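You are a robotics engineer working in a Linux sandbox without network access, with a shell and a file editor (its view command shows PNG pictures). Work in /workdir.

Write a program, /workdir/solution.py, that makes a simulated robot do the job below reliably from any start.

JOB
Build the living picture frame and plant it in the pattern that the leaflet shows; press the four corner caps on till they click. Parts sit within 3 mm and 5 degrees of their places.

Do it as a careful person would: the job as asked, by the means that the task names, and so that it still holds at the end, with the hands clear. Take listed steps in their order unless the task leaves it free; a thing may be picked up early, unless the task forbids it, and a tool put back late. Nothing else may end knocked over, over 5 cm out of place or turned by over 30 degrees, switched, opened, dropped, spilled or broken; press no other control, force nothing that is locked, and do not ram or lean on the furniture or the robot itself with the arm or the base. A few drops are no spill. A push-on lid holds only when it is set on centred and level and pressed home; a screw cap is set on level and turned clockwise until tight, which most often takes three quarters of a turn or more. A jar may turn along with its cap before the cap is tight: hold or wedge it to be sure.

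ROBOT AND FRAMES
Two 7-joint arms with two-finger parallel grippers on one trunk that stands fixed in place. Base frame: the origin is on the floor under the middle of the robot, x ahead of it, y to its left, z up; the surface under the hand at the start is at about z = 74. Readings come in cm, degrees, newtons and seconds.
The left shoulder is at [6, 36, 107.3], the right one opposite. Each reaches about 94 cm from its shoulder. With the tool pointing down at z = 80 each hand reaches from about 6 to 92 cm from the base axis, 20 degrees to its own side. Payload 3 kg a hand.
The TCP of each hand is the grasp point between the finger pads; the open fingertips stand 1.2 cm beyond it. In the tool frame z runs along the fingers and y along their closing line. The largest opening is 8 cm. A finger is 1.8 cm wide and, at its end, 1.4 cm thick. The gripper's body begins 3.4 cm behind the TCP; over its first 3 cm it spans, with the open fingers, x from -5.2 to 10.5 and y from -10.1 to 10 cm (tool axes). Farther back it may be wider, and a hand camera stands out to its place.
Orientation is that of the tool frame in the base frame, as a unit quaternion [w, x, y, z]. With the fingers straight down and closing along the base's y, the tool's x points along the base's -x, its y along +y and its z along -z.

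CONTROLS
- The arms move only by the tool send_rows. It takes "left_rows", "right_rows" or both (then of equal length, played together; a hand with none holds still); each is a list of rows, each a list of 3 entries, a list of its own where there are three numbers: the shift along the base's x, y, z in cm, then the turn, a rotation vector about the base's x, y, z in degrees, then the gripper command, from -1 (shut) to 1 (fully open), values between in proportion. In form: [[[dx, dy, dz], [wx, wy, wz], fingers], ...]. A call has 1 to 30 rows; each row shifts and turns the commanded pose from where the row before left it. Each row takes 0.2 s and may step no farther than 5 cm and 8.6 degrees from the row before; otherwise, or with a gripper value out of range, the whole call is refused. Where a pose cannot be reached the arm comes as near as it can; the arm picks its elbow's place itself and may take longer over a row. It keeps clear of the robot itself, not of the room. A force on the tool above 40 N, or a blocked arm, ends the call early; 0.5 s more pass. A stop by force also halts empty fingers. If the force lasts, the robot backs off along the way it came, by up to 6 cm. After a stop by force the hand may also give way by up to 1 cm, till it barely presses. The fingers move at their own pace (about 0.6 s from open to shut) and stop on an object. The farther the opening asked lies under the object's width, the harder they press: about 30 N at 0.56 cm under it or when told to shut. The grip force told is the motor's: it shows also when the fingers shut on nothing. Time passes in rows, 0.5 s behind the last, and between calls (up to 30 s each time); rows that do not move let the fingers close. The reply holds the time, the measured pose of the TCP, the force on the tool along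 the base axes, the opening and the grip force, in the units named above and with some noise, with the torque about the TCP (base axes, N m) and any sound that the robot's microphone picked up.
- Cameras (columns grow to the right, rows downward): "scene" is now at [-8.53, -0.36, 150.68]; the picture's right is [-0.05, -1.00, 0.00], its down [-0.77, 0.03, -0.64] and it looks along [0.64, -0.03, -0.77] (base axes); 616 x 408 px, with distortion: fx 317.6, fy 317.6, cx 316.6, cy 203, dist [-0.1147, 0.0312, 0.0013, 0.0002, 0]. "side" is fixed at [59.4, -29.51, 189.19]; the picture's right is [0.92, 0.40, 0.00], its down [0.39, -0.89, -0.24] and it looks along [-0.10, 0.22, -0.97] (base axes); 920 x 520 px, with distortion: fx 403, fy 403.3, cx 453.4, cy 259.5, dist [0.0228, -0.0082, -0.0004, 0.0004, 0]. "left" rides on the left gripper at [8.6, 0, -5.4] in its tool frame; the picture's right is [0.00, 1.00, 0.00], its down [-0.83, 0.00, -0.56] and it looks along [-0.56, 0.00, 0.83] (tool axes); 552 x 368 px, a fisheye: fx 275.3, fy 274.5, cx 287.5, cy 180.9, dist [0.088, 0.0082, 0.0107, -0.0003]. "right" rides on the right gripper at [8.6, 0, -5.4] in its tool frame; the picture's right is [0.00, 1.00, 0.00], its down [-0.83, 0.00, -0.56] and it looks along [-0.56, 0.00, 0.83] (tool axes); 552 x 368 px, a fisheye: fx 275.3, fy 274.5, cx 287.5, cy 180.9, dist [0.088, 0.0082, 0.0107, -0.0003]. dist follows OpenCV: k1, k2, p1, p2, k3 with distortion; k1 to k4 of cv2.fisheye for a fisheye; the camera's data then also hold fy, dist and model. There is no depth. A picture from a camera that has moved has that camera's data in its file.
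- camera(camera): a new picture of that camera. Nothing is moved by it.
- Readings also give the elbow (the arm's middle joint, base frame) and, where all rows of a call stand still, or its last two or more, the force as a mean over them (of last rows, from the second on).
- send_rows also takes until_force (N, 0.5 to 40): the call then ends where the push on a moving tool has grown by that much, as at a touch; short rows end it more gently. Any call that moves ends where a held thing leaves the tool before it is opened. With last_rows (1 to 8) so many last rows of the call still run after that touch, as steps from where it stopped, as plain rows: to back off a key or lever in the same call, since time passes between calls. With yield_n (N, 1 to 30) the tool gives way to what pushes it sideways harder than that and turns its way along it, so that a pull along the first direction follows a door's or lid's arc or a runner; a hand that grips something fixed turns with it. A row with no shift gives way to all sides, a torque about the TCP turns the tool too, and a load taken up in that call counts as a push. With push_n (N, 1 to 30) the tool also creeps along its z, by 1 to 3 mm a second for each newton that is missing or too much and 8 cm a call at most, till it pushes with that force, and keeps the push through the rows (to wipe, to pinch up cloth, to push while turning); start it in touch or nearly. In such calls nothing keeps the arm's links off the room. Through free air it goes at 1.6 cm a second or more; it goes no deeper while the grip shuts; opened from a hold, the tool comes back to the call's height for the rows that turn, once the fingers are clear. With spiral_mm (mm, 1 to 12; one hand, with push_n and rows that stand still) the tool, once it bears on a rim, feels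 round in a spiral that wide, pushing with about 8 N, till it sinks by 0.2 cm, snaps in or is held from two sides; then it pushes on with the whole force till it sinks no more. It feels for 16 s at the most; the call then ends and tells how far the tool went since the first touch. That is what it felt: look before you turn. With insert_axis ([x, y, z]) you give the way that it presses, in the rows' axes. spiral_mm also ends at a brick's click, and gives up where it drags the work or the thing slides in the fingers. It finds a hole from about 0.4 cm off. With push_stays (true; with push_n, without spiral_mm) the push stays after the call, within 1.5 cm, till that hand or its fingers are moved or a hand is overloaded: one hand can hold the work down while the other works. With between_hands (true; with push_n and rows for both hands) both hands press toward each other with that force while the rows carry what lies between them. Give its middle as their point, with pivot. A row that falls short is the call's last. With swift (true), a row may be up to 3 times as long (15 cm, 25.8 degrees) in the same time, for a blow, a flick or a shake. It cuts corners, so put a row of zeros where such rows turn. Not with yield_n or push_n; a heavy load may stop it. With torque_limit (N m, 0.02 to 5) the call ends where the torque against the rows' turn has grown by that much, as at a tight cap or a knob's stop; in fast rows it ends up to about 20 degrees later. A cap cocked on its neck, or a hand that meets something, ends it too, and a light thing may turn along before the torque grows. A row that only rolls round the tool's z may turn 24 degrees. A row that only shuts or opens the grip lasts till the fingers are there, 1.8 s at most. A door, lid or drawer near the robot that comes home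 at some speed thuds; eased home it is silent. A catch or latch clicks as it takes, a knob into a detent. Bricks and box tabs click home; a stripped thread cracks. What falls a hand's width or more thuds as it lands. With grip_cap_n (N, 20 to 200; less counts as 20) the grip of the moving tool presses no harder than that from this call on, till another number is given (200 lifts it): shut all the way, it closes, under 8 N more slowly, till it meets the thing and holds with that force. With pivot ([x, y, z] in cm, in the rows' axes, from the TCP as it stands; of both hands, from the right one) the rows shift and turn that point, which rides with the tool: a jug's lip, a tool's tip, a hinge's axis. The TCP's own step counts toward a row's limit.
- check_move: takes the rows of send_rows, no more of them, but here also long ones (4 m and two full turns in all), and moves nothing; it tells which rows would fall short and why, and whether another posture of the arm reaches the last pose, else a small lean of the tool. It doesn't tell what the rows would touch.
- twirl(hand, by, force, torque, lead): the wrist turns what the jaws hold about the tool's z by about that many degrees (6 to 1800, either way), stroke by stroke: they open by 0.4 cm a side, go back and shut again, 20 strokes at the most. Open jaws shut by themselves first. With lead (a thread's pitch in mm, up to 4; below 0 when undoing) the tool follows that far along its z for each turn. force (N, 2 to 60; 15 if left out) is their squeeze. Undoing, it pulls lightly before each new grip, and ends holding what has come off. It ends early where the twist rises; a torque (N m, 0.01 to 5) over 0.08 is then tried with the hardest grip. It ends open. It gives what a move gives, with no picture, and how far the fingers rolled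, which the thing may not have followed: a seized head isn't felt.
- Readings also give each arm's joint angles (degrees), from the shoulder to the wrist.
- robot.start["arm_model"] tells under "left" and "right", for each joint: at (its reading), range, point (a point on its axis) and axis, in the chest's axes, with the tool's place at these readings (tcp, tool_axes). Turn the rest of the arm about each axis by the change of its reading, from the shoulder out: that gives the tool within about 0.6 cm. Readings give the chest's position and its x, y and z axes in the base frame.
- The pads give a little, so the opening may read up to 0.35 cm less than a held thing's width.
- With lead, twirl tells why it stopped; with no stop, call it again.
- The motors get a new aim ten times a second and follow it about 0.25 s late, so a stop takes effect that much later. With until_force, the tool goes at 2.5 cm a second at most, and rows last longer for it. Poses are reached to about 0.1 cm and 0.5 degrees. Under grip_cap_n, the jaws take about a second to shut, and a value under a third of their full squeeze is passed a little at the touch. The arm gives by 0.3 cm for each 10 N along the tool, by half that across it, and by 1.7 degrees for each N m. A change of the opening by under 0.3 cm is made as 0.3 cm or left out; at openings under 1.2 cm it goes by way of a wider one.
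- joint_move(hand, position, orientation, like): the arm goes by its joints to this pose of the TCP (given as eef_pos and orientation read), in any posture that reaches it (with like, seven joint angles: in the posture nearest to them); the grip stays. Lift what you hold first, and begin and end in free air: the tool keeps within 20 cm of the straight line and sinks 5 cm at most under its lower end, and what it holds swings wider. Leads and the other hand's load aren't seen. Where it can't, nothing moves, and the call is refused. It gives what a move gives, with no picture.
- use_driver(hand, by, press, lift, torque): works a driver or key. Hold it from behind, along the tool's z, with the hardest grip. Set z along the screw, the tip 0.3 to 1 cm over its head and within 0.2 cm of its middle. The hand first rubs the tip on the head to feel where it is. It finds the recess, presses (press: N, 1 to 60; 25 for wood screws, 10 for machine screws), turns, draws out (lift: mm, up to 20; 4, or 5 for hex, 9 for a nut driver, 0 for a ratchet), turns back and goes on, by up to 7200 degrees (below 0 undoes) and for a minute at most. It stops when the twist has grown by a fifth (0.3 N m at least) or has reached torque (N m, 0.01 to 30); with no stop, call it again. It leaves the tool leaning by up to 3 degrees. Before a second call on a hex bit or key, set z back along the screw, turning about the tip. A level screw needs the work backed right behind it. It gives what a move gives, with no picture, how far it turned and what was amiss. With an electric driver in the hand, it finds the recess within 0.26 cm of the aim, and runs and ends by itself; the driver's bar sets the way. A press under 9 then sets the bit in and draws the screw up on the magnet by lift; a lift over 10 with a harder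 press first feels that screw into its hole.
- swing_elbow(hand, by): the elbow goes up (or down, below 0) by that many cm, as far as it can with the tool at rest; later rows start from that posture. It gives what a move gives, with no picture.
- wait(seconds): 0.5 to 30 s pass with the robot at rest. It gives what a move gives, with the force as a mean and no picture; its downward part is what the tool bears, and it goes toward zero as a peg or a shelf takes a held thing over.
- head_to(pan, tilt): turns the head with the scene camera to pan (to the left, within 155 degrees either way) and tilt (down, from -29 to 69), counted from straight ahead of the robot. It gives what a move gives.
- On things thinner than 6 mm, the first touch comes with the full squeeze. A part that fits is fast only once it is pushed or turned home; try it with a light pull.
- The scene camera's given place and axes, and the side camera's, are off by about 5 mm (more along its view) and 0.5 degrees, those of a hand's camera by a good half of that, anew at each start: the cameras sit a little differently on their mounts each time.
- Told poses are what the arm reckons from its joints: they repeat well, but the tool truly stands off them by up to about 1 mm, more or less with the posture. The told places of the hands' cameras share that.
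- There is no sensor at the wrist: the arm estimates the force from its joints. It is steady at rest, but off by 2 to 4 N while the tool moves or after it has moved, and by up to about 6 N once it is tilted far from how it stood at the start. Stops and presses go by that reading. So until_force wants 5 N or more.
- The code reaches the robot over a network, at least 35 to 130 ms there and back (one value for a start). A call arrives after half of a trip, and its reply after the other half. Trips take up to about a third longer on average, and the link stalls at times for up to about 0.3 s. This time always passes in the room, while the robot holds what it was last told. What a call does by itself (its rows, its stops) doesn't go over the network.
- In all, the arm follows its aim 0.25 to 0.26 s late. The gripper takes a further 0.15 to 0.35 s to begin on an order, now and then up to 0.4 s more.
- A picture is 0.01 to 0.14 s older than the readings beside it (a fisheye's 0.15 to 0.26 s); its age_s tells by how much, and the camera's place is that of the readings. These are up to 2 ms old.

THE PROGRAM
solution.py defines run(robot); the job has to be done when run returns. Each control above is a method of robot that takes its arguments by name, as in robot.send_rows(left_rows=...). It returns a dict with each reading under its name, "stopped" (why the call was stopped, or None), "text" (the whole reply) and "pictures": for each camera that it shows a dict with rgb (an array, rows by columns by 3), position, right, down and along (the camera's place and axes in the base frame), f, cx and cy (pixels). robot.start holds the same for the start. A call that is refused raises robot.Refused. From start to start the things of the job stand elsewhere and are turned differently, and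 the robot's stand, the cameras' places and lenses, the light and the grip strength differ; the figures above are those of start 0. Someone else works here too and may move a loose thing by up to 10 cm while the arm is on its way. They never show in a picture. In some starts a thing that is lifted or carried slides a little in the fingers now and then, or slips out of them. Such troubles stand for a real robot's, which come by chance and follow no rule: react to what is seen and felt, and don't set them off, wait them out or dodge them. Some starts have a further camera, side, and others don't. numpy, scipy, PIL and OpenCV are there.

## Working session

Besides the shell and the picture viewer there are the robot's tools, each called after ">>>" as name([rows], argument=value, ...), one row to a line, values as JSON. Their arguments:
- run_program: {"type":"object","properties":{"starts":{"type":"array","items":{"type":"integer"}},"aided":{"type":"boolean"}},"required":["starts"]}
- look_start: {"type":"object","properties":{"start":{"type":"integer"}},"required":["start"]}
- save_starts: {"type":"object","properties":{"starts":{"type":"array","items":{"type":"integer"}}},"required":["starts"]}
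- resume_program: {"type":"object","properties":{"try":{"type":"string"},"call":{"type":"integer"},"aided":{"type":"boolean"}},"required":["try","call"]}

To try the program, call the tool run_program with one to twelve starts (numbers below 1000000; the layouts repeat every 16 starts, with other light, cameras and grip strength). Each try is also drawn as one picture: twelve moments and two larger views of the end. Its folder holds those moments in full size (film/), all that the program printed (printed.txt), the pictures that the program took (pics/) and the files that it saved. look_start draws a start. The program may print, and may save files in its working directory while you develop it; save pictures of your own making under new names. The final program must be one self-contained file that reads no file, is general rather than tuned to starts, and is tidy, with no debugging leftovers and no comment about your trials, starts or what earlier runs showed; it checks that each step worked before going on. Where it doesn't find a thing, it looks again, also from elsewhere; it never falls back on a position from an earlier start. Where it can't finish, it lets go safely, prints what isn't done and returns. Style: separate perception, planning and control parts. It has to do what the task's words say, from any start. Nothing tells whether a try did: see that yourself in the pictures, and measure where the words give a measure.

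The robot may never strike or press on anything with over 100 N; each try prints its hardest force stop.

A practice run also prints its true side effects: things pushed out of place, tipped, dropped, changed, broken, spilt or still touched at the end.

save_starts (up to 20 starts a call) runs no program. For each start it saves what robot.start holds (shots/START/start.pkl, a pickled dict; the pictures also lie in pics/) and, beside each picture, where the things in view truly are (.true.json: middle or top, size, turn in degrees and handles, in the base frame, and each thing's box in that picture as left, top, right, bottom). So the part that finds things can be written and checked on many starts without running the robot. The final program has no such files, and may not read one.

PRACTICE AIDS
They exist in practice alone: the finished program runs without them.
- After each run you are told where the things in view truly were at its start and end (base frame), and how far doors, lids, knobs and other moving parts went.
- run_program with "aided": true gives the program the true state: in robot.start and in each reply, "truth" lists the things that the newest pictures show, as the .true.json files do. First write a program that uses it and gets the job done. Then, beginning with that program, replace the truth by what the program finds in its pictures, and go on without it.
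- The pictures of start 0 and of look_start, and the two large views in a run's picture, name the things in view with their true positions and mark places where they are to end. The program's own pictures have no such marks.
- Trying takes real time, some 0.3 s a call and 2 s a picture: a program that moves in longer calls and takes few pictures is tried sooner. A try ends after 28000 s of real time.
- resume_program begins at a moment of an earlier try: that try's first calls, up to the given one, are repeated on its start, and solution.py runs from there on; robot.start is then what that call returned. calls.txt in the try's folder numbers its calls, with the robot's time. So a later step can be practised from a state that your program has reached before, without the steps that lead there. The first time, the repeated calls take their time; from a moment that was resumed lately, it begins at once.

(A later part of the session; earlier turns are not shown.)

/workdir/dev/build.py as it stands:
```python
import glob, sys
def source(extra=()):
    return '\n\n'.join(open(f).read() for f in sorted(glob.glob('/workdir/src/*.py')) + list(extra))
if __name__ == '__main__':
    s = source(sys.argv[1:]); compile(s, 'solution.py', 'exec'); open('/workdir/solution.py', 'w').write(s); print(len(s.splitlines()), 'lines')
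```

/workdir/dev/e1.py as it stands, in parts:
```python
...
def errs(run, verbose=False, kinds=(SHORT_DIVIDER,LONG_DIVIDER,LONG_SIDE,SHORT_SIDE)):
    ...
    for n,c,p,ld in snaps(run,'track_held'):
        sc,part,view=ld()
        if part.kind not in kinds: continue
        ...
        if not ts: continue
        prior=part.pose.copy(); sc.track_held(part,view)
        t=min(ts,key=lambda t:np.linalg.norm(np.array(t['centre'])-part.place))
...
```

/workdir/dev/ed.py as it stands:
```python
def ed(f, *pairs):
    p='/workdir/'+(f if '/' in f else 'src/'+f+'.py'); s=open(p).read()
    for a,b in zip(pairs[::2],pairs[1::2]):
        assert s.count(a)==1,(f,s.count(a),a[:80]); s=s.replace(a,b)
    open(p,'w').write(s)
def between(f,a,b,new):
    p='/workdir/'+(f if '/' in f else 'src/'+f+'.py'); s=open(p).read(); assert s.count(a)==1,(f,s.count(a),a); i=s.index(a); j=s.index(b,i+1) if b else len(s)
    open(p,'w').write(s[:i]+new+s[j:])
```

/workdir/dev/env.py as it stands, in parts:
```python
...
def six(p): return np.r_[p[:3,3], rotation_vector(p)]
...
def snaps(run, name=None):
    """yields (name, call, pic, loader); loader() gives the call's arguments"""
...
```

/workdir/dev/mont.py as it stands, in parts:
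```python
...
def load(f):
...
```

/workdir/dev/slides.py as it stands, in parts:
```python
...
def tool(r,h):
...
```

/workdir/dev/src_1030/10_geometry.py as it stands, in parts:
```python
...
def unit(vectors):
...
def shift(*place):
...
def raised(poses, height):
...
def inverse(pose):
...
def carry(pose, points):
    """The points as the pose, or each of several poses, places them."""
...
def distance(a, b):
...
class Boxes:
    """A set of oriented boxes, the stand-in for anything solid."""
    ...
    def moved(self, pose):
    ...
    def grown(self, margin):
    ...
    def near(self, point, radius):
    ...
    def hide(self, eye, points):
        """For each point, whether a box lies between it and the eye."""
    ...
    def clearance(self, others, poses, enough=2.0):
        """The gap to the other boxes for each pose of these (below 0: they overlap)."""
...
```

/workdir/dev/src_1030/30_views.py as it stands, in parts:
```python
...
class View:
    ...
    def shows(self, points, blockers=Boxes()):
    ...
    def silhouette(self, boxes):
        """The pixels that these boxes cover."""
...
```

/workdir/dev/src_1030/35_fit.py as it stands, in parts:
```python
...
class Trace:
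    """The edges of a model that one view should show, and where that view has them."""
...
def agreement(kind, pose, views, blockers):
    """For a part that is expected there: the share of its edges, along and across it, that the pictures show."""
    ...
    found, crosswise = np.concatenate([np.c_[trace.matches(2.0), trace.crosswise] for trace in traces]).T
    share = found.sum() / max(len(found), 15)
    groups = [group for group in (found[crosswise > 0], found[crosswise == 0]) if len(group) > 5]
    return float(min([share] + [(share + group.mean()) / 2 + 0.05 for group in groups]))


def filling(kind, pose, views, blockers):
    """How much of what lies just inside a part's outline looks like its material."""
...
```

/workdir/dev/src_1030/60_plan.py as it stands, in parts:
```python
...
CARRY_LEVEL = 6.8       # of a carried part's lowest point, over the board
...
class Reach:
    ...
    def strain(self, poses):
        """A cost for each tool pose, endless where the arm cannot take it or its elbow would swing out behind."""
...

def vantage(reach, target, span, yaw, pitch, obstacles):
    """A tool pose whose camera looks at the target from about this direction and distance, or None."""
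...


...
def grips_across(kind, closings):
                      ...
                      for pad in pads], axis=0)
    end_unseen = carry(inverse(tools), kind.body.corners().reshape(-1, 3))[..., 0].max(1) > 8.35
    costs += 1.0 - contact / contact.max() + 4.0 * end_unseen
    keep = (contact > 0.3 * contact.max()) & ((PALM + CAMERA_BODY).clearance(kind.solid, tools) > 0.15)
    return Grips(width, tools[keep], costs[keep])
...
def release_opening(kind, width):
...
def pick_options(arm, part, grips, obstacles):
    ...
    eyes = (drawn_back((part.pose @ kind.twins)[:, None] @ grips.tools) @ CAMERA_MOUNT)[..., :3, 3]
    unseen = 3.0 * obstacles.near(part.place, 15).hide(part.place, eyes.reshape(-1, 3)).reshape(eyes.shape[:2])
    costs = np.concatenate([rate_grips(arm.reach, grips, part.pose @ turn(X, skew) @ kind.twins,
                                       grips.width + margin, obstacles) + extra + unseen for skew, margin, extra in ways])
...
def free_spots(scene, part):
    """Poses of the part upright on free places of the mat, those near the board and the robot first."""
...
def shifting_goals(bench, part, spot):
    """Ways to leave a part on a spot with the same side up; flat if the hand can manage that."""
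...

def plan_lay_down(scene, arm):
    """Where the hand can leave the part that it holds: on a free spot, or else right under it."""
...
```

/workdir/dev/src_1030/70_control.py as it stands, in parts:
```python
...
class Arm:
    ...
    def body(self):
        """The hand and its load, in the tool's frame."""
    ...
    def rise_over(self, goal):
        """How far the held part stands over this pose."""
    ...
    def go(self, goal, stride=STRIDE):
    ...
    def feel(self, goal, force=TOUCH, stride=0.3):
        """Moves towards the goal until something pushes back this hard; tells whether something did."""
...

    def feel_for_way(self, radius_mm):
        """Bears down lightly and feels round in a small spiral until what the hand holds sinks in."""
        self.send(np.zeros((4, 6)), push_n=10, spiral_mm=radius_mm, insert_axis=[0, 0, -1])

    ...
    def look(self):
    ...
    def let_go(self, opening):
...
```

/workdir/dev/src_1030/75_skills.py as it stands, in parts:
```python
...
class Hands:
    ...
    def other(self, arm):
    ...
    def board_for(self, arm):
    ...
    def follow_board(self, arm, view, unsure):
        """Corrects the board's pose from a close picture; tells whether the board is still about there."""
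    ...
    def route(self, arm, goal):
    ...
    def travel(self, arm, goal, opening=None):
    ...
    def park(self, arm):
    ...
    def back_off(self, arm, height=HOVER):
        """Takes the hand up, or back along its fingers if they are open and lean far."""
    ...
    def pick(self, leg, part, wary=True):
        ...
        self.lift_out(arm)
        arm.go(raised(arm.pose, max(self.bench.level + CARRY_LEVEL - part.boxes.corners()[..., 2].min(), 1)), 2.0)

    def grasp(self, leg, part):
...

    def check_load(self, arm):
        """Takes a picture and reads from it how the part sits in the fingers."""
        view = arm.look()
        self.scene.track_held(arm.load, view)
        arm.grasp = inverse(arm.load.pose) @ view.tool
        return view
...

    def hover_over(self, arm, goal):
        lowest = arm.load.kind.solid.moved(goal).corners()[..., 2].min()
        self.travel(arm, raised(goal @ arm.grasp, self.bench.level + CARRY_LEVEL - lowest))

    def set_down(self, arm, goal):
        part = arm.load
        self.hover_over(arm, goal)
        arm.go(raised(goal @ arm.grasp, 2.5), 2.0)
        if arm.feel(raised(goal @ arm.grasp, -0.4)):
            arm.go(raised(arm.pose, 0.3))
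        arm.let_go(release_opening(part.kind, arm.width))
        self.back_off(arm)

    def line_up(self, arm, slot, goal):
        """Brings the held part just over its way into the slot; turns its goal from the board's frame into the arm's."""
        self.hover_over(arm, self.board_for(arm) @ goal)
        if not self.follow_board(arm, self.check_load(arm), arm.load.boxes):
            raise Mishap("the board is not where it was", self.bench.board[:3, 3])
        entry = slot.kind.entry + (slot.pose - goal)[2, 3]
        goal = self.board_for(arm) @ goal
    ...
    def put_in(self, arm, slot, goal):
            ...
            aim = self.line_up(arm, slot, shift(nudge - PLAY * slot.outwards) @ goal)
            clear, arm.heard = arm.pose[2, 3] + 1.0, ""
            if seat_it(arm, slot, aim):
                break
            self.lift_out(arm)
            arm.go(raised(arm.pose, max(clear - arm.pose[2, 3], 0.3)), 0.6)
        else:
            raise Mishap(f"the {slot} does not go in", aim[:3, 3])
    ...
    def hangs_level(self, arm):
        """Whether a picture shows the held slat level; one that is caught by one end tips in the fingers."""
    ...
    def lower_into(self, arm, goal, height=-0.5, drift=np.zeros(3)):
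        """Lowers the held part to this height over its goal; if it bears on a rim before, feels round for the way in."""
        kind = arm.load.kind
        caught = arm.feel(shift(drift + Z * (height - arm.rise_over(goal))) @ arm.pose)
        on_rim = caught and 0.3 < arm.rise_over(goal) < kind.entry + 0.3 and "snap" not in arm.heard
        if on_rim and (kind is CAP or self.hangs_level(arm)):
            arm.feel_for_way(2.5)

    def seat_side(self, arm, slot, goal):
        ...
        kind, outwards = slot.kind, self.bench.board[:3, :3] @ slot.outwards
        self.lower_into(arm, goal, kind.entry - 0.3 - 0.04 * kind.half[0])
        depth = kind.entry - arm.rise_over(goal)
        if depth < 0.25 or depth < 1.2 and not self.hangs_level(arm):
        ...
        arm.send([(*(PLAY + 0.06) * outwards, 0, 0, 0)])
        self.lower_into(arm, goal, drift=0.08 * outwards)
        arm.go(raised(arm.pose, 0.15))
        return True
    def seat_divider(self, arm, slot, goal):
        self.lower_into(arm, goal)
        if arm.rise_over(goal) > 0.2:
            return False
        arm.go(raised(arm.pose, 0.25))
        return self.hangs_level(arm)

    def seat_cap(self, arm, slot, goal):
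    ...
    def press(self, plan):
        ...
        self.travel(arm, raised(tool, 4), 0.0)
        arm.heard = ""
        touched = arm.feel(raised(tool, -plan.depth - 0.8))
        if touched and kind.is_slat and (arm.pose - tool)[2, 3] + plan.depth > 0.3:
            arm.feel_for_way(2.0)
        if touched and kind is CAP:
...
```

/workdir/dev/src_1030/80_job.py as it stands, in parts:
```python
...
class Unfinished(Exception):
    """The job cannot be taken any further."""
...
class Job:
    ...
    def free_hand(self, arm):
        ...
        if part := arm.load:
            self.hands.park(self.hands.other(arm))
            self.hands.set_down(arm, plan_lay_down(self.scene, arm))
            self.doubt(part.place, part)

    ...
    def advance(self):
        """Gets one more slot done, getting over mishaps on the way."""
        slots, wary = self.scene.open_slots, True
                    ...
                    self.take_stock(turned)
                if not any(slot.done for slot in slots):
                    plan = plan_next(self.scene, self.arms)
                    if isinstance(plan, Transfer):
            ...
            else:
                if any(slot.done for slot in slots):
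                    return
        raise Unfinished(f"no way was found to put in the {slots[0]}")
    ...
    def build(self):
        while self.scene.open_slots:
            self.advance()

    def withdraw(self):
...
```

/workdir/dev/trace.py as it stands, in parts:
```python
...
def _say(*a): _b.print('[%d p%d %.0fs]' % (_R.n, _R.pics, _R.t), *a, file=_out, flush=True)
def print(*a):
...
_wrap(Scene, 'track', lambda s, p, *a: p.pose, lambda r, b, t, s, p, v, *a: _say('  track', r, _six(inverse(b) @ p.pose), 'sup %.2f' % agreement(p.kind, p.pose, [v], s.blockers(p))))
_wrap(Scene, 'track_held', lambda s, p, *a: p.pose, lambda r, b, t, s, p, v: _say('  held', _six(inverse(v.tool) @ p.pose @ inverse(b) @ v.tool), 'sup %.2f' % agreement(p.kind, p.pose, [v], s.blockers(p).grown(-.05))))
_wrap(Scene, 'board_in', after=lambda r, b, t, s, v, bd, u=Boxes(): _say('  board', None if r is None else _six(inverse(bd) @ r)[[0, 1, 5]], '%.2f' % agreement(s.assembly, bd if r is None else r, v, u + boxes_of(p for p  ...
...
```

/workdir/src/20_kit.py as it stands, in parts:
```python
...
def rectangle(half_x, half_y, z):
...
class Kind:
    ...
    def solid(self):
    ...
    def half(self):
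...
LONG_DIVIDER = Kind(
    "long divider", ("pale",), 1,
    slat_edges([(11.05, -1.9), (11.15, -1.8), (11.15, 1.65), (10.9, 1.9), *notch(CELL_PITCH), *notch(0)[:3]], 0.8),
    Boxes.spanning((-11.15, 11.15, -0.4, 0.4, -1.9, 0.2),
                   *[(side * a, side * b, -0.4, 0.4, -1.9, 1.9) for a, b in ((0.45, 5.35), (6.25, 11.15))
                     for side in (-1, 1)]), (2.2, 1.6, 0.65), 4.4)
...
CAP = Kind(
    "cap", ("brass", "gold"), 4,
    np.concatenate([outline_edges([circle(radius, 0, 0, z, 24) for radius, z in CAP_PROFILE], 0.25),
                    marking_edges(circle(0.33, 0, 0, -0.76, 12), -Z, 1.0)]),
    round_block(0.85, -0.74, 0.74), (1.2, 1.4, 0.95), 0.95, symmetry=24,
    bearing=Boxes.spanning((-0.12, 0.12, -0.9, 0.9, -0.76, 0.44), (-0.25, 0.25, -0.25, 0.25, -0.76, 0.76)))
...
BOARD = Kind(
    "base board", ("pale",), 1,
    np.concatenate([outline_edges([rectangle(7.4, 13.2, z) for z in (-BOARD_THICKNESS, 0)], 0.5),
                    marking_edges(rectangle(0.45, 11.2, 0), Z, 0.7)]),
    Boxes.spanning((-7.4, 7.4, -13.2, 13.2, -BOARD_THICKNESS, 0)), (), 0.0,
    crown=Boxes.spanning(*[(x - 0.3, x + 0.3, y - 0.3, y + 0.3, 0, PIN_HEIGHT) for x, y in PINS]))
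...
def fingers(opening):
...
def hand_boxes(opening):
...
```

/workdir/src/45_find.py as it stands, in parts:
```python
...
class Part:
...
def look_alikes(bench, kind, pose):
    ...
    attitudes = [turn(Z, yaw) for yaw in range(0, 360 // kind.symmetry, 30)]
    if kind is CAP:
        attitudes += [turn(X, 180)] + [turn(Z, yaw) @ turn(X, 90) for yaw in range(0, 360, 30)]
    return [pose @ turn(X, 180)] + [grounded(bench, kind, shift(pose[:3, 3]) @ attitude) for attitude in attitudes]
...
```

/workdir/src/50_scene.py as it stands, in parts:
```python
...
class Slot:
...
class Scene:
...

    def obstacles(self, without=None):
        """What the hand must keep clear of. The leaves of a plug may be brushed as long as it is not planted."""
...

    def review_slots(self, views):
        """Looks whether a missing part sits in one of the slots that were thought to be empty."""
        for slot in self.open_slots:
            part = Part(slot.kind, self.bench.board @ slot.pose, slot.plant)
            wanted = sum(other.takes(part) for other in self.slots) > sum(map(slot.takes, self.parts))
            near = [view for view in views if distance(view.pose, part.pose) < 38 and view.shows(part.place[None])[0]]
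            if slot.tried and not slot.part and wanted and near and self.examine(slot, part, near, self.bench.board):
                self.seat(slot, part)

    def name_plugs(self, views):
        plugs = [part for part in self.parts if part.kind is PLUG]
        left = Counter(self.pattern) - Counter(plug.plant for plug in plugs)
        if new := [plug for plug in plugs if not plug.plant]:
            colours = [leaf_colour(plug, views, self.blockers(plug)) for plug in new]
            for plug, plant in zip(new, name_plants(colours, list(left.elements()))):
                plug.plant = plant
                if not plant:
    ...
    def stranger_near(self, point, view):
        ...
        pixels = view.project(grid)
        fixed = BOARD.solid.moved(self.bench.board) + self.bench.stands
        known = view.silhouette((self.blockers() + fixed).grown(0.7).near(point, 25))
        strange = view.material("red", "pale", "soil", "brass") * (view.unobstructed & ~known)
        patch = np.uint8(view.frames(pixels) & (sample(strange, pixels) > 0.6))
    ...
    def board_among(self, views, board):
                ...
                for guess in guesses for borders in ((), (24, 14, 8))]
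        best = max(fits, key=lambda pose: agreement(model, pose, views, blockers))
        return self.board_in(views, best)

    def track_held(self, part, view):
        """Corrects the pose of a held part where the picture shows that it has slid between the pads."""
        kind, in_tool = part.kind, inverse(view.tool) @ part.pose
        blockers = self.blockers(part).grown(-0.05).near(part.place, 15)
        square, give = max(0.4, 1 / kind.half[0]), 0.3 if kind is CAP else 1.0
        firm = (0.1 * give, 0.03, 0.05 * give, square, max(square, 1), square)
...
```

View /tmp/a.png

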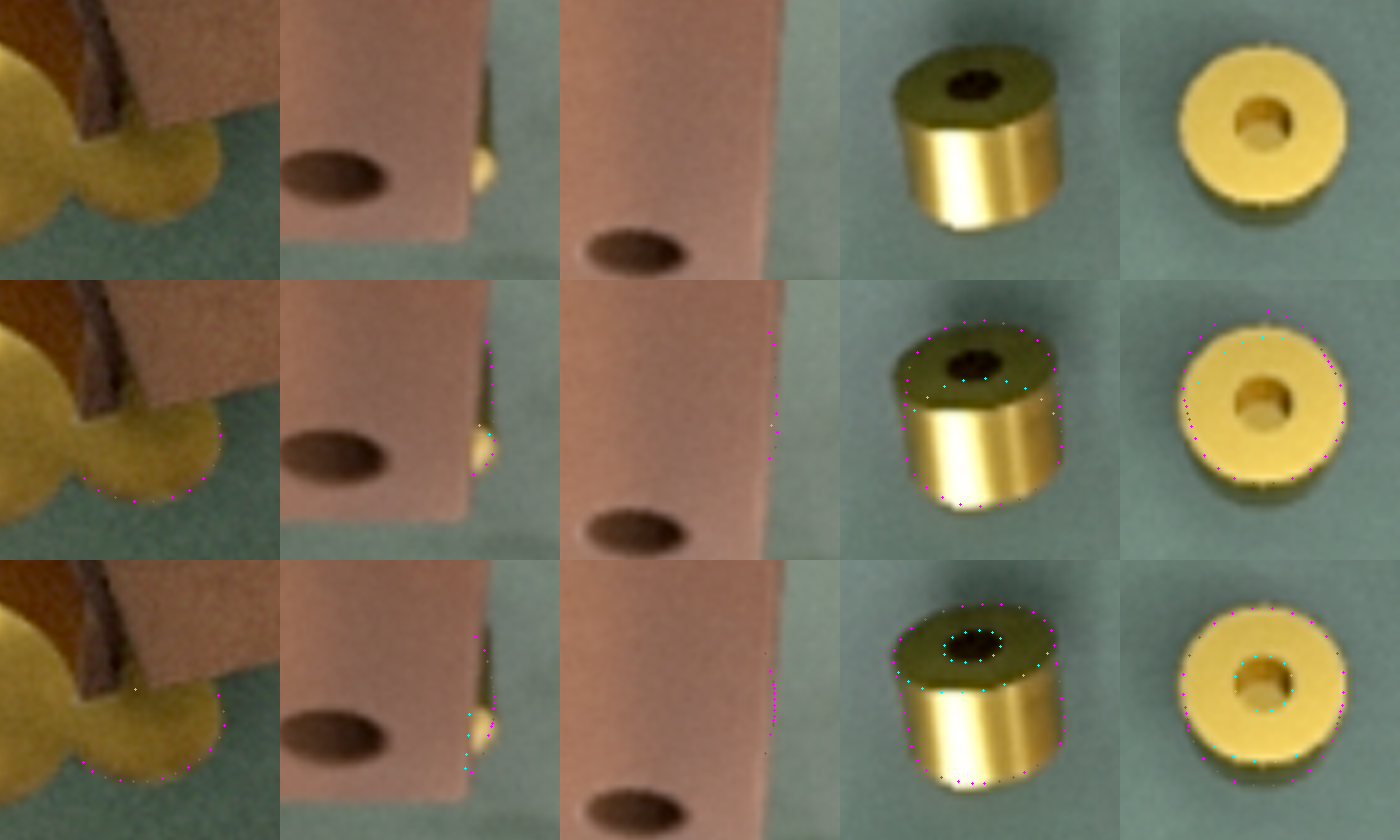

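```bash
cd /workdir; python3 - <<'E'
import sys; sys.path.insert(0,'dev')
from ed import *
ed('50_scene','''        if kind is CAP:
            fits +=''','''        if kind is CAP and len(Trace(kind, part.pose, view, blockers).points) > 25:
            fits +=''')
ed('60_plan','''    unseen = 3.0 * obstacles.near(part.place, 15).hide(part.place, eyes.reshape(-1, 3)).reshape(eyes.shape[:2])
''','''    near, marks = obstacles.near(part.place, 20), carry(part.pose, rectangle(*0.7 * kind.half[:2], 0))
    unseen = sum(near.hide(mark, eyes.reshape(-1, 3)) for mark in marks).reshape(eyes.shape[:2])
''',
'''    end_unseen = carry(inverse(tools), kind.body.corners().reshape(-1, 3))[..., 0].max(1) > 8.35
    costs += 1.0 - contact / contact.max() + 4.0 * end_unseen
''','''    near_end = carry(inverse(tools), kind.body.corners().reshape(-1, 3))[..., 0].max(1)
    costs += 1.0 - contact / contact.max() + 4.0 * (near_end > 8.35) + 0.4 * (kind.is_slat & (near_end < 5))
''',
'''def vantage(''','''def carrying_pose(arm, tool, level):
    """The pose over this one at which the load clears everything, even if it should slide and tip in the fingers."""
    corners = arm.load.kind.solid.corners().reshape(-1, 3)
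    held = carry(inverse(arm.grasp), corners)
    sag = min(0.7 + 0.4 * np.abs(held[:, 0]).max(), 6.0)
    poses = [raised(tool, level + CARRY_LEVEL + room - carry(tool, held)[:, 2].min()) for room in (sag, sag / 2, 0)]
    return min(poses, key=lambda pose: max(arm.reach.strain(pose), 6))


def showing_pose(arm, tool, things):
    """A pose near this one at which the hand's camera has the bare mat behind the near end of a held slat."""
    held = carry(inverse(arm.grasp), arm.load.kind.edges[:, 0])
    end = held[held[:, 0] > held[:, 0].max() - 2.2]
    marks = np.concatenate([end + X * slide for slide in (-1, 1)])
    eye, options = CAMERA_MOUNT[:3, 3], []
    for ahead, aside in itertools.product(range(0, 13, 2), (0, -3, 3)):
        pose = shift((ahead * tool[:3, 0] + aside * tool[:3, 1]) * (1, 1, 0)) @ tool
        busy = things.hide(carry(pose, eye), carry(pose, eye + 40 * unit(marks - eye))).mean()
        options.append((6 * busy + 0.05 * (ahead + abs(aside)) + 0.5 * max(arm.reach.strain(pose), 4), pose))
    return min(options, key=lambda option: option[0])[1]


def vantage(''')
ed('75_skills','''        arm.go(raised(arm.pose, max(self.bench.level + CARRY_LEVEL - part.boxes.corners()[..., 2].min(), 1)), 2.0)
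''','''        self.lift_clear(arm)
''',
'''    def check_load(self, arm):''','''    def lift_clear(self, arm):
        high = carrying_pose(arm, arm.pose, self.bench.level)
        if (high - arm.pose)[2, 3] > 0.5:
            arm.go(high, 2.0)

    def check_load(self, arm):''',
'''    def hover_over(self, arm, goal):
        lowest = arm.load.kind.solid.moved(goal).corners()[..., 2].min()
        self.travel(arm, raised(goal @ arm.grasp, self.bench.level + CARRY_LEVEL - lowest))

    def set_down(self, arm, goal):
        part = arm.load
        self.hover_over(arm, goal)
        arm.go(raised(goal @ arm.grasp, 2.5), 2.0)
''','''    def hover_over(self, arm, goal):
        """Brings the load over its goal, and sees on the way how it sits in the fingers; gives the last picture."""
        high = carrying_pose(arm, goal @ arm.grasp, self.bench.level)
        if arm.load.kind.is_slat:
            self.travel(arm, showing_pose(arm, high, self.scene.things(arm.load)))
            self.check_load(arm)
            lowest = arm.load.kind.solid.moved(goal).corners()[..., 2].min()
            high = raised(goal @ arm.grasp, self.bench.level + CARRY_LEVEL - lowest)
        self.travel(arm, high)
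        return self.check_load(arm)

    def set_down(self, arm, goal):
        part = arm.load
        self.hover_over(arm, goal)
        arm.go(raised(goal @ arm.grasp, 2.5), 2.0)
''',
'''        self.hover_over(arm, self.board_for(arm) @ goal)
        if not self.follow_board(arm, self.check_load(arm), arm.load.boxes):
''','''        if not self.follow_board(arm, self.hover_over(arm, self.board_for(arm) @ goal), arm.load.boxes):
''',
'''            clear, arm.heard = arm.pose[2, 3] + 1.0, ""
''','''            arm.heard = ""
''',
'''            arm.go(raised(arm.pose, max(clear - arm.pose[2, 3], 0.3)), 0.6)
''','''            arm.go(raised(arm.pose, max(slot.kind.entry + 1 - arm.rise_over(aim), 0.3)), 0.6)
            self.lift_clear(arm)
''',
'''        self.check_load(arm)
        return abs(arm.load.pose[2, 0]) * 2 * arm.load.kind.half[0] < 0.6
''','''        seen = Part(arm.load.kind, arm.load.pose)
        self.scene.track_held(seen, arm.look(), self.scene.blockers(arm.load))
        return abs(seen.pose[2, 0]) * 2 * seen.kind.half[0] < 0.6
''',
'''        self.scene.track_held(arm.load, view)
''','''        self.scene.track_held(arm.load, view, self.scene.blockers(arm.load))
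''',
'''        kind = arm.load.kind
        caught = arm.feel(shift(drift + Z * (height - arm.rise_over(goal))) @ arm.pose)
        on_rim = caught and 0.3 < arm.rise_over(goal) < kind.entry + 0.3 and "snap" not in arm.heard
        if on_rim and (kind is CAP or self.hangs_level(arm)):
            arm.feel_for_way(2.5)
''','''        caught = arm.feel(shift(drift + Z * (height - arm.rise_over(goal))) @ arm.pose)
        return caught and 0.3 < arm.rise_over(goal) < arm.load.kind.entry + 0.3 and "snap" not in arm.heard
''',
'''"""Lowers the held part to this height over its goal; if it bears on a rim before, feels round for the way in."""''',
'''"""Lowers the held part to this height over its goal; tells whether it came to bear on a rim before."""''',
'''        self.lower_into(arm, goal, kind.entry - 0.3 - 0.04 * kind.half[0])
''','''        if self.lower_into(arm, goal, kind.entry - 0.3 - 0.04 * kind.half[0]) and self.hangs_level(arm):
            arm.feel_for_way()
''',
'''        self.lower_into(arm, goal, drift=0.08 * outwards)
''','''        if self.lower_into(arm, goal, drift=0.08 * outwards) and self.hangs_level(arm):
            arm.feel_for_way()
''',
'''        self.lower_into(arm, goal)
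        if arm.rise_over(goal) > 0.2:
            return False
        arm.go(raised(arm.pose, 0.25))
        return self.hangs_level(arm)
''','''        """Lowers a divider between the sides, and lets it feel its way into the groove or the notch down there."""
        if self.lower_into(arm, goal) and arm.rise_over(goal) < (0.7 if slot.kind is LONG_DIVIDER else 1.9):
            arm.feel_for_way()
        seated = arm.rise_over(goal) < 0.25
        if seated:
            arm.go(raised(arm.pose, 0.15))
        return seated
''',
'''        self.lower_into(arm, goal)
        on_pin''','''        if self.lower_into(arm, goal):
            arm.feel_for_way()
        on_pin''',
'arm.feel_for_way(2.0)','arm.feel_for_way()')
ed('70_control','def feel_for_way(self, radius_mm):','def feel_for_way(self):','spiral_mm=radius_mm','spiral_mm=2.5')
ed('50_scene','''    def track_held(self, part, view):''','''    def track_held(self, part, view, blockers):''',
'''        blockers = self.blockers(part).grown(-0.05).near(part.place, 15)
        square,''','''        blockers = blockers.grown(-0.05).near(part.place, 15)
        square,''',
'''    def obstacles(self, without=None):''','''    def things(self, without=None):
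        """All that a camera may see in place of the bare mat."""
        return self.blockers(without) + BOARD.body.moved(self.bench.board) + self.bench.stands

    def obstacles(self, without=None):''',
'''        fixed = BOARD.solid.moved(self.bench.board) + self.bench.stands
        known = view.silhouette((self.blockers() + fixed).grown(0.7).near(point, 25))
''','''        known = view.silhouette(self.things().grown(0.7).near(point, 25))
''')
ed('dev/trace.py',"lambda r, b, t, s, p, v: _say('  held',","lambda r, b, t, s, p, v, bl: _say('  held',","agreement(p.kind, p.pose, [v], s.blockers(p).grown(-.05))","agreement(p.kind, p.pose, [v], bl.grown(-.05))")
E
sed -i 's/sc,part,view=ld()$/sc,part,view=ld()[:3]/; s/sc.track_held(part,view)/sc.track_held(part,view,(ld()[3:] or [sc.blockers(part)])[0])/' dev/e1.py; grep -n "def lower_plug" -A5 src/75_skills.py
```

```text
258:    def lower_plug(self, arm, slot, goal):
259-        if arm.feel(raised(arm.pose, -arm.rise_over(goal))):
260-            arm.go(raised(arm.pose, 0.3))
261-        return arm.rise_over(goal) < 0.7
262-
263-    def check_seat(self, arm, slot, part):
```

```bash
cd /workdir; python3 - <<'E'
import sys; sys.path.insert(0,'dev')
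from ed import *
ed('35_fit','''    share = found.sum() / max(len(found), 15)
''','''    share = found.sum() / max(len(found), 15, 0.04 * len(kind.edges))
''')
between('50_scene','    def review_slots(self, views):','    def name_plugs','''    def review_slots(self, views):
        """Looks whether a slat that nothing locks yet is still in its slot, and whether a missing part sits in one."""
        slots, board = self.open_slots, self.bench.board
        unlocked = [slot for slot in self.slots if slot.done and slot.kind.is_slat
                    and any(slot.kind.materials == other.kind.materials for other in slots)]
        for slot in unlocked + [slot for slot in slots if slot.tried and not slot.part]:
            part = slot.part or Part(slot.kind, board @ slot.pose, slot.plant)
            wanted = slot.part or sum(other.takes(part) for other in self.slots) > sum(map(slot.takes, self.parts))
            near = [view for view in views if distance(view.pose, part.pose) < 38 and view.shows(part.place[None])[0]]
            if wanted and len(near) > (2 if slot.part else 0):
                slot.part = None
                self.forget(part)
                if self.examine(slot, part, near, board):
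                    self.seat(slot, part)

''')
ed('50_scene','''        best = max(fits, key=lambda pose: agreement(model, pose, views, blockers))
        return self.board_in(views, best)
''','''        best = max(fits, key=lambda pose: agreement(model, pose, views, blockers) - 0.01 * distance(pose, board))
        return self.board_in(views, best) if filling(model, best, views, blockers) > 0.4 else None
''')
between('60_plan','def plan_lay_down(','','''def lay_down_goals(scene, arm):
    """Where the hand could leave the part that it holds, the best first: on free spots, or else right under it."""
    part, hand = arm.load, hand_boxes(arm.width + 0.9)
    options = [goal for spot in free_spots(scene, part) for goal in shifting_goals(scene.bench, part, spot)]
    goals, costs = map(np.array, zip(*options, (grounded(scene.bench, part.kind, part.pose), 20.0)))
    gaps = hand.clearance(scene.obstacles(part), goals @ arm.grasp, 0.5)
    return goals[np.argsort(costs + arm.reach.strain(goals @ arm.grasp) - 20 * gaps)[:12]]
''')
ed('75_skills','''        part = arm.load
        self.hover_over(arm, goal)
        arm.go(raised(goal @ arm.grasp, 2.5), 2.0)
        if arm.feel(raised(goal @ arm.grasp, -0.4)):
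            arm.go(raised(arm.pose, 0.3))
        arm.let_go(release_opening(part.kind, arm.width))
        self.back_off(arm)
''','''        self.hover_over(arm, goal)
        self.travel_down(arm, raised(goal @ arm.grasp, 2.5))
        self.leave(arm, raised(goal @ arm.grasp, -0.4))

    def leave(self, arm, tool):
        """Lowers the load towards this pose of the tool until it rests on something, and lets go of it."""
        if arm.feel(tool):
            arm.go(raised(arm.pose, 0.3))
        arm.let_go(release_opening(arm.load.kind, arm.width))
        self.back_off(arm)

    def lay_down(self, arm):
        """Leaves the load on a free spot that the hand can get to, or else where it is."""
        self.park(self.other(arm))
        for goal in lay_down_goals(self.scene, arm):
            if self.route(arm, carrying_pose(arm, goal @ arm.grasp, self.bench.level)) is not None:
                return self.set_down(arm, goal)
        self.leave(arm, raised(grounded(self.bench, arm.load.kind, arm.load.pose) @ arm.grasp, -0.4))
''','self.travel_down(arm, raised(goal @ arm.grasp, 2.5))','arm.go(raised(goal @ arm.grasp, 2.5), 2.0)',
'''            self.travel(arm, showing_pose(arm, high, self.scene.things(arm.load)))
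''','''            showing = showing_pose(arm, high, self.scene.things(arm.load))
            self.travel(arm, high if self.route(arm, showing) is None else showing)
''')
ed('80_job','''            self.hands.park(self.hands.other(arm))
            self.hands.set_down(arm, plan_lay_down(self.scene, arm))
''','''            self.hands.lift_clear(arm)
            self.hands.lay_down(arm)
''',
'''        """Gets one more slot done, getting over mishaps on the way."""''','''        """Works on until what is left to do changes, getting over mishaps on the way."""''',
'''                if not any(slot.done for slot in slots):
                    plan''','''                if self.scene.open_slots == slots:
                    plan''',
'''                if any(slot.done for slot in slots):
                    return''','''                if self.scene.open_slots != slots:
                    return''',
'''        while self.scene.open_slots:
            self.advance()
''','''        for _ in range(2 * len(self.scene.slots)):
            if self.scene.open_slots:
                self.advance()
        if self.scene.open_slots:
            raise Unfinished("parts keep coming out of their places")
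''')
E
python3 dev/build.py dev/trace.py; python3 dev/lint.py; cat > dev/b1.py <<'E'
from env import *
for run in sys.argv[1:]:
    for n,c,p,ld in snaps(run,'board_among'):
        sc,views,board=ld(); r=sc.board_among(views,board)
        print(run,p,None if r is None else (six(inverse(board)@r)[[0,1,5]], round(filling(sc.assembly,r,views,boxes_of(sc.loose).grown(.25)),2)))
E
cd dev; python3 b1.py 022_start41 022_start44 022_start46
```

```text
2476 lines
unknown attrs set()
unused set()
unused local seat_cap {'slot'}
unused local lower_plug {'slot'}
022_start41 81 (array([ 0.04, -0.04, -0.01]), 0.79)
022_start44 46 (array([-0.02,  0.04,  0.03]), 0.94)
022_start44 68 (array([ 5.89, 18.85, -4.06]), 0.91)
022_start44 73 (array([ 0.09, -0.16, -0.57]), 0.93)
022_start44 152 (array([-0.07,  0.07,  0.07]), 0.78)
022_start44 160 (array([ 0.11,  0.03, -0.05]), 0.8)
022_start44 164 (array([-0.12, -0.1 ,  0.07]), 0.74)
022_start44 172 (array([-0.02,  0.09, -0.03]), 0.79)
022_start44 176 (array([ 0.14,  0.02, -0.03]), 0.82)
022_start44 188 (array([-0.13, -0.01,  0.04]), 0.79)
022_start44 192 (array([ 0.13,  0.  , -0.04]), 0.83)
022_start44 221 (array([-0.12, -0.19,  0.02]), 0.73)
022_start44 229 (array([-0.03,  0.14,  0.01]), 0.81)
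022_start44 233 (array([ 0.14,  0.01, -0.04]), 0.8)
022_start44 237 (array([-0.11, -0.05,  0.07]), 0.79)
022_start44 241 (array([-0.01,  0.1 ,  0.02]), 0.8)
022_start44 249 (array([ 0.12,  0.01, -0.08]), 0.82)
022_start44 253 (array([-0.11, -0.11,  0.04]), 0.78)
022_start44 261 (array([-0.01,  0.11,  0.02]), 0.79)
022_start44 265 (array([ 0.13, -0.  , -0.05]), 0.82)
022_start44 294 (array([-0.12, -0.15, -0.04]), 0.73)
022_start44 298 (array([-0.  ,  0.1 ,  0.09]), 0.78)
022_start44 306 (array([ 0.11,  0.01, -0.08]), 0.8)
022_start46 67 (array([ 0.04,  0.05, -0.13]), 0.88)
```

```bash
cd /workdir/dev; cat > b2.py <<'E'
from env import *
rows=[]
for run in sys.argv[1:]:
    for n,c,p,ld in snaps(run,'board_in'):
        if p>130: break
        A=ld(); sc,views,board=A[:3]; un=A[3] if len(A)>3 else Boxes(); bl=boxes_of(q for q in sc.parts if q in sc.loose or not q.kind.is_slat).grown(.25)+un
        m=sc.assembly; k=sum(len(Trace(m,board,v,bl).points) for v in views); rows.append((k/(0.04*len(m.edges)),k,run,p))
for r in sorted(rows)[:12]: print(r)
E
python3 b2.py 022_start35 022_start39 022_start42 022_start46 020_start47 020_start37
```

```text
(1.6142384105960266, 156, '022_start39', 90)
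(2.0281456953642385, 196, '022_start35', 93)
(2.0281456953642385, 196, '022_start39', 89)
(2.079884105960265, 201, '022_start39', 78)
(2.131622516556291, 206, '022_start35', 86)
(2.131622516556291, 206, '022_start42', 79)
(2.152317880794702, 208, '020_start47', 93)
(2.2350993377483444, 216, '020_start37', 91)
(2.2868377483443707, 221, '020_start37', 98)
(2.3178807947019866, 224, '022_start42', 82)
(2.359271523178808, 228, '020_start37', 97)
(2.3862199747155497, 151, '020_start37', 39)
```

>>> run_program(starts=[41,44,32,33,34,36], aided=true)

```text
start 41: the program ran to its end; ended at 119 s after 77 calls; force stops 0; side effects: none; picture: runs/023_start41/film.png
truly, at the start (base frame, cm): long frame side middle [70.0, -19.0, 76.9], turned 0.0 degrees; short frame side middle [76.5, -30.0, 76.9], turned 0.0 degrees; long frame side middle [70.0, -24.5, 76.9], turned 0.0 degrees; short frame side middle [81.6, -45.2, 76.8], turned -120.0 degrees; long divider middle [56.5, 0.5, 76.8], turned -90.0 degrees; short divider middle [59.5, -31.0, 76.6], turned 0.0 degrees; short divider middle [59.5, -35.5, 76.6], turned 0.0 degrees; short divider middle [59.5, -40.0, 76.6], turned 0.0 degrees; purple echeveria plug middle [76.1, 21.4, 77.8], turned -153.0 degrees; blue echeveria plug middle [61.8, 44.2, 77.8], turned -93.0 degrees; golden sedum plug middle [83.3, 32.5, 77.9], turned -89.0 degrees; houseleek plug middle [61.5, 22.4, 77.8], turned -90.0 degrees; houseleek plug middle [53.6, 41.7, 77.8], turned -4.0 degrees; golden sedum plug middle [73.2, 37.8, 77.9], turned -37.0 degrees; blue echeveria plug middle [90.1, 40.5, 77.8], turned -153.0 degrees; purple echeveria plug middle [73.8, 47.7, 77.3], turned 83.0 degrees
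truly, at the end (base frame, cm): long frame side middle [70.0, -19.0, 76.9], turned 0.0 degrees; short frame side middle [76.5, -30.0, 76.9], turned 0.0 degrees; long frame side middle [70.0, -24.5, 76.9], turned 0.0 degrees; short frame side middle [81.6, -45.2, 76.8], turned -120.0 degrees; long divider middle [56.5, 0.5, 76.8], turned -90.0 degrees; short divider middle [59.5, -31.0, 76.6], turned 0.0 degrees; short divider middle [59.5, -35.5, 76.6], turned 0.0 degrees; short divider middle [59.5, -40.0, 76.6], turned 0.0 degrees; purple echeveria plug middle [76.1, 21.4, 77.8], turned -153.0 degrees; blue echeveria plug middle [61.8, 44.2, 77.8], turned -93.0 degrees; golden sedum plug middle [83.3, 32.5, 77.9], turned -89.0 degrees; houseleek plug middle [61.5, 22.4, 77.8], turned -90.0 degrees; houseleek plug middle [53.6, 41.7, 77.8], turned -4.0 degrees; golden sedum plug middle [73.2, 37.8, 77.9], turned -37.0 degrees; blue echeveria plug middle [90.1, 40.5, 77.8], turned -153.0 degrees; purple echeveria plug middle [73.8, 47.7, 77.3], turned 83.0 degrees
Stopped, because the right hand cannot make out the base board. Not in place: any of the parts.

start 44: the program ran to its end; ended at 1110 s after 641 calls; force stops 0; side effects: none; picture: runs/023_start44/film.png
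truly, at the start (base frame, cm): long frame side middle [65.0, -24.0, 76.9], turned 0.0 degrees; short frame side middle [71.5, -35.0, 76.9], turned 0.0 degrees; long frame side middle [65.0, -29.5, 76.9], turned 0.0 degrees; short frame side middle [71.5, -40.2, 76.9], turned 0.0 degrees; long divider middle [51.5, -4.5, 76.8], turned -90.0 degrees; short divider middle [54.5, -36.0, 76.6], turned 0.0 degrees; short divider middle [54.5, -40.5, 76.6], turned 0.0 degrees; short divider middle [54.5, -45.0, 76.6], turned 0.0 degrees; purple echeveria plug middle [69.8, 17.3, 77.8], turned -91.0 degrees; blue echeveria plug middle [53.0, 35.0, 77.8], turned -120.0 degrees; golden sedum plug middle [82.8, 27.6, 77.9], turned 65.0 degrees; houseleek plug middle [56.5, 17.4, 77.8], turned -90.0 degrees; houseleek plug middle [71.9, 37.5, 77.8], turned 98.0 degrees; golden sedum plug middle [77.5, 13.6, 77.9], turned -76.0 degrees; blue echeveria plug middle [66.0, 26.2, 77.8], turned -90.0 degrees; purple echeveria plug middle [74.3, 25.7, 77.8], turned -151.0 degrees
truly, at the end (base frame, cm): long frame side middle [60.6, -4.5, 78.1], turned 90.0 degrees; short frame side middle [67.0, 7.8, 78.1], turned 0.0 degrees; long frame side middle [73.5, -4.4, 78.1], turned 90.0 degrees; short frame side middle [67.0, -16.7, 78.1], turned 0.0 degrees; long divider middle [51.5, -4.5, 76.8], turned -90.0 degrees; short divider middle [54.5, -36.0, 76.6], turned 0.0 degrees; short divider middle [54.5, -40.5, 76.6], turned 0.0 degrees; short divider middle [54.5, -45.0, 76.6], turned 0.0 degrees; purple echeveria plug middle [69.8, 17.3, 77.8], turned -91.0 degrees; blue echeveria plug middle [53.0, 35.0, 77.8], turned -120.0 degrees; golden sedum plug middle [82.8, 27.6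, 77.9], turned 65.0 degrees; houseleek plug middle [56.5, 17.4, 77.8], turned -90.0 degrees; houseleek plug middle [71.9, 37.5, 77.8], turned 98.0 degrees; golden sedum plug middle [77.5, 13.6, 77.9], turned -76.0 degrees; blue echeveria plug middle [66.0, 26.2, 77.8], turned -90.0 degrees; purple echeveria plug middle [74.3, 25.7, 77.8], turned -151.0 degrees
Stopped, because no way was found to put in the cap at x -6.4, y -12.2 of the board. Not in place: cap at x -6

start 32: the program ran to its end; ended at 1019 s after 659 calls; force stops 0; side effects: none; picture: runs/023_start32/film.png
truly, at the start (base frame, cm): long frame side middle [55.0, -24.0, 76.9], turned 0.0 degrees; short frame side middle [75.6, -44.7, 76.9], turned 178.0 degrees; long frame side middle [55.0, -29.5, 76.9], turned 0.0 degrees; short frame side middle [61.5, -40.2, 76.9], turned 0.0 degrees; long divider middle [41.5, -4.5, 76.8], turned -90.0 degrees; short divider middle [44.5, -36.0, 76.6], turned 0.0 degrees; short divider middle [44.5, -40.5, 76.6], turned 0.0 degrees; short divider middle [44.5, -45.0, 76.6], turned 0.0 degrees; purple echeveria plug middle [56.4, 15.6, 77.8], turned 93.0 degrees; blue echeveria plug middle [41.2, 38.5, 77.8], turned 105.0 degrees; golden sedum plug middle [65.8, 14.0, 77.9], turned 136.0 degrees; houseleek plug middle [46.5, 17.4, 77.8], turned -90.0 degrees; houseleek plug middle [48.9, 36.6, 77.8], turned 134.0 degrees; golden sedum plug middle [46.5, 26.2, 77.9], turned -90.0 degrees; blue echeveria plug middle [67.9, 25.2, 77.8], turned -173.0 degrees; purple echeveria plug middle [70.2, 35.8, 77.8], turned 38.0 degrees
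truly, at the end (base frame, cm): long frame side middle [50.6, -4.5, 78.1], turned 90.0 degrees; short frame side middle [57.0, -16.7, 78.1], turned 180.0 degrees; long frame side middle [63.5, -4.5, 78.1], turned 90.0 degrees; short frame side middle [57.1, 7.8, 78.1], turned 0.0 degrees; long divider middle [57.0, -4.4, 77.6], turned -90.0 degrees; short divider middle [57.1, -4.4, 77.8], turned -1.0 degrees; short divider middle [57.0, 1.4, 77.8], turned 0.0 degrees; short divider middle [57.1, -10.3, 77.8], turned 0.0 degrees; purple echeveria plug middle [54.1, -13.2, 79.0], turned 90.0 degrees; blue echeveria plug middle [60.0, -1.6, 79.0], turned 0.0 degrees; golden sedum plug middle [54.2, -1.6, 79.1], turned 0.0 degrees; houseleek plug middle [60.0, -13.1, 79.0], turned 180.0 degrees; houseleek plug middle [54.1, 4.2, 79.0], turned 90.0 degrees; golden sedum plug middle [59.9, -7.3, 79.1], turned -180.0 degrees; blue echeveria plug middle [54.1, -7.1, 79.0], turned 178.0 degrees; purple echeveria plug middle [60.0, 4.3, 79.0], turned 0.0 degrees
The frame is built and planted.

start 33: the program ran to its end; ended at 1080 s after 679 calls; force stops 0; side effects: none; picture: runs/023_start33/film.png
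truly, at the start (base frame, cm): long frame side middle [54.0, -12.5, 76.9], turned 176.0 degrees; short frame side middle [61.5, -25.0, 76.9], turned 0.0 degrees; long frame side middle [55.0, -19.5, 76.9], turned 0.0 degrees; short frame side middle [74.0, -28.7, 76.9], turned 97.0 degrees; long divider middle [41.5, 5.5, 76.8], turned -90.0 degrees; short divider middle [44.5, -26.0, 76.6], turned 0.0 degrees; short divider middle [44.5, -30.5, 76.6], turned 0.0 degrees; short divider middle [44.5, -35.0, 76.6], turned 0.0 degrees; purple echeveria plug middle [51.4, 48.2, 77.8], turned -35.0 degrees; blue echeveria plug middle [39.0, 45.7, 77.8], turned 28.0 degrees; golden sedum plug middle [61.1, 37.4, 77.9], turned 141.0 degrees; houseleek plug middle [46.5, 27.4, 77.8], turned -90.0 degrees; houseleek plug middle [75.0, 36.7, 77.8], turned 94.0 degrees; golden sedum plug middle [67.3, 28.5, 77.9], turned 45.0 degrees; blue echeveria plug middle [72.5, 49.6, 77.8], turned -8.0 degrees; purple echeveria plug middle [59.5, 23.9, 77.8], turned 14.0 degrees
truly, at the end (base frame, cm): long frame side middle [50.6, 5.5, 78.1], turned -90.0 degrees; short frame side middle [57.1, 17.7, 78.1], turned 0.0 degrees; long frame side middle [63.5, 5.4, 78.1], turned 90.0 degrees; short frame side middle [57.0, -6.8, 78.1], turned 0.0 degrees; long divider middle [57.1, 5.5, 77.6], turned -90.0 degrees; short divider middle [57.1, 11.3, 77.8], turned 0.0 degrees; short divider middle [57.1, 5.5, 77.8], turned 0.0 degrees; short divider middle [57.1, -0.2, 77.8], turned 0.0 degrees; purple echeveria plug middle [60.0, 14.2, 79.0], turned -90.0 degrees; blue echeveria plug middle [54.2, 2.5, 79.0], turned -89.0 degrees; golden sedum plug middle [60.0, 2.6, 79.1], turned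 90.0 degrees; houseleek plug middle [60.0, -3.2, 79.0], turned -180.0 degrees; houseleek plug middle [54.2, 14.2, 79.0], turned -180.0 degrees; golden sedum plug middle [54.2, 8.3, 79.1], turned -90.0 degrees; blue echeveria plug middle [59.8, 8.5, 79.0], turned -90.0 degrees; purple echeveria plug middle [54.2, -3.2, 79.0], turned 0.0 degrees
The frame is built and planted.

start 34: the program ran to its end; ended at 974 s after 638 calls; force stops 0; side effects: none; picture: runs/023_start34/film.png
truly, at the start (base frame, cm): long frame side middle [60.0, -14.0, 76.9], turned 0.0 degrees; short frame side middle [81.1, -36.3, 76.9], turned -72.0 degrees; long frame side middle [60.0, -19.5, 76.9], turned 0.0 degrees; short frame side middle [66.5, -30.2, 76.9], turned 0.0 degrees; long divider middle [46.5, 5.5, 76.8], turned -90.0 degrees; short divider middle [49.5, -26.0, 76.6], turned 0.0 degrees; short divider middle [49.5, -30.5, 76.6], turned 0.0 degrees; short divider middle [49.5, -35.0, 76.6], turned 0.0 degrees; purple echeveria plug middle [67.4, 24.2, 77.8], turned 130.0 degrees; blue echeveria plug middle [48.1, 48.5, 77.8], turned -90.0 degrees; golden sedum plug middle [68.6, 32.5, 77.9], turned 17.0 degrees; houseleek plug middle [69.4, 52.6, 77.3], turned -4.0 degrees; houseleek plug middle [68.5, 44.7, 77.8], turned -19.0 degrees; golden sedum plug middle [58.0, 46.9, 77.9], turned 126.0 degrees; blue echeveria plug middle [77.8, 38.4, 77.8], turned -16.0 degrees; purple echeveria plug middle [78.7, 48.6, 77.8], turned -41.0 degrees
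truly, at the end (base frame, cm): long frame side middle [55.6, 5.6, 78.1], turned 90.0 degrees; short frame side middle [62.0, -6.7, 78.1], turned 0.0 degrees; long frame side middle [68.5, 5.5, 78.1], turned 90.0 degrees; short frame side middle [62.1, 17.9, 78.1], turned 0.0 degrees; long divider middle [62.1, 5.6, 77.6], turned -90.0 degrees; short divider middle [62.1, 11.4, 77.8], turned 0.0 degrees; short divider middle [62.1, -0.2, 77.8], turned 0.0 degrees; short divider middle [62.1, 5.6, 77.8], turned 0.0 degrees; purple echeveria plug middle [59.2, -3.1, 79.0], turned 89.0 degrees; blue echeveria plug middle [65.0, 8.5, 79.0], turned 180.0 degrees; golden sedum plug middle [64.9, 2.7, 79.1], turned -90.0 degrees; houseleek plug middle [59.2, 14.3, 79.0], turned -90.0 degrees; houseleek plug middle [65.0, -3.0, 79.0], turned -90.0 degrees; golden sedum plug middle [59.2, 8.5, 79.1], turned 0.0 degrees; blue echeveria plug middle [59.2, 2.7, 79.0], turned -90.0 degrees; purple echeveria plug middle [65.0, 14.2, 79.0], turned -90.0 degrees
The frame is built and planted.

start 36: the program ran to its end; ended at 932 s after 611 calls; force stops 0; side effects: none; picture: runs/023_start36/film.png
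truly, at the start (base frame, cm): long frame side middle [55.0, -14.0, 76.9], turned 0.0 degrees; short frame side middle [61.3, -27.2, 76.9], turned -21.0 degrees; long frame side middle [55.0, -19.5, 76.9], turned 0.0 degrees; short frame side middle [61.1, -39.4, 76.9], turned 3.0 degrees; long divider middle [41.5, 5.5, 76.8], turned -90.0 degrees; short divider middle [44.5, -26.0, 76.6], turned 0.0 degrees; short divider middle [44.5, -30.5, 76.6], turned 0.0 degrees; short divider middle [44.5, -35.0, 76.6], turned 0.0 degrees; purple echeveria plug middle [59.4, 27.6, 77.8], turned 109.0 degrees; blue echeveria plug middle [73.4, 33.7, 77.8], turned 155.0 degrees; golden sedum plug middle [65.5, 36.2, 77.9], turned -90.0 degrees; houseleek plug middle [54.5, 52.3, 77.4], turned -151.0 degrees; houseleek plug middle [57.5, 43.6, 77.8], turned -58.0 degrees; golden sedum plug middle [66.0, 25.6, 77.9], turned 180.0 degrees; blue echeveria plug middle [56.0, 36.2, 77.8], turned -90.0 degrees; purple echeveria plug middle [72.9, 48.2, 77.8], turned 107.0 degrees
truly, at the end (base frame, cm): long frame side middle [50.8, 5.6, 78.1], turned 90.0 degrees; short frame side middle [57.3, -6.7, 78.1], turned 0.0 degrees; long frame side middle [63.7, 5.5, 78.1], turned 90.0 degrees; short frame side middle [57.2, 17.8, 78.1], turned 0.0 degrees; long divider middle [57.2, 5.6, 77.6], turned -90.0 degrees; short divider middle [57.3, -0.2, 77.8], turned 0.0 degrees; short divider middle [57.2, 11.4, 77.8], turned 0.0 degrees; short divider middle [57.3, 5.6, 77.8], turned 0.0 degrees; purple echeveria plug middle [54.5, -3.1, 79.0], turned 90.0 degrees; blue echeveria plug middle [60.1, 8.4, 79.0], turned 90.0 degrees; golden sedum plug middle [60.2, 2.7, 79.1],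 turned 180.0 degrees; houseleek plug middle [54.3, 14.1, 79.0], turned -89.0 degrees; houseleek plug middle [60.3, -3.1, 79.0], turned -180.0 degrees; golden sedum plug middle [54.3, 8.4, 79.1], turned 90.0 degrees; blue echeveria plug middle [54.4, 2.7, 79.0], turned -180.0 degrees; purple echeveria plug middle [60.2, 14.3, 79.0], turned 90.0 degrees
The frame is built and planted.
```

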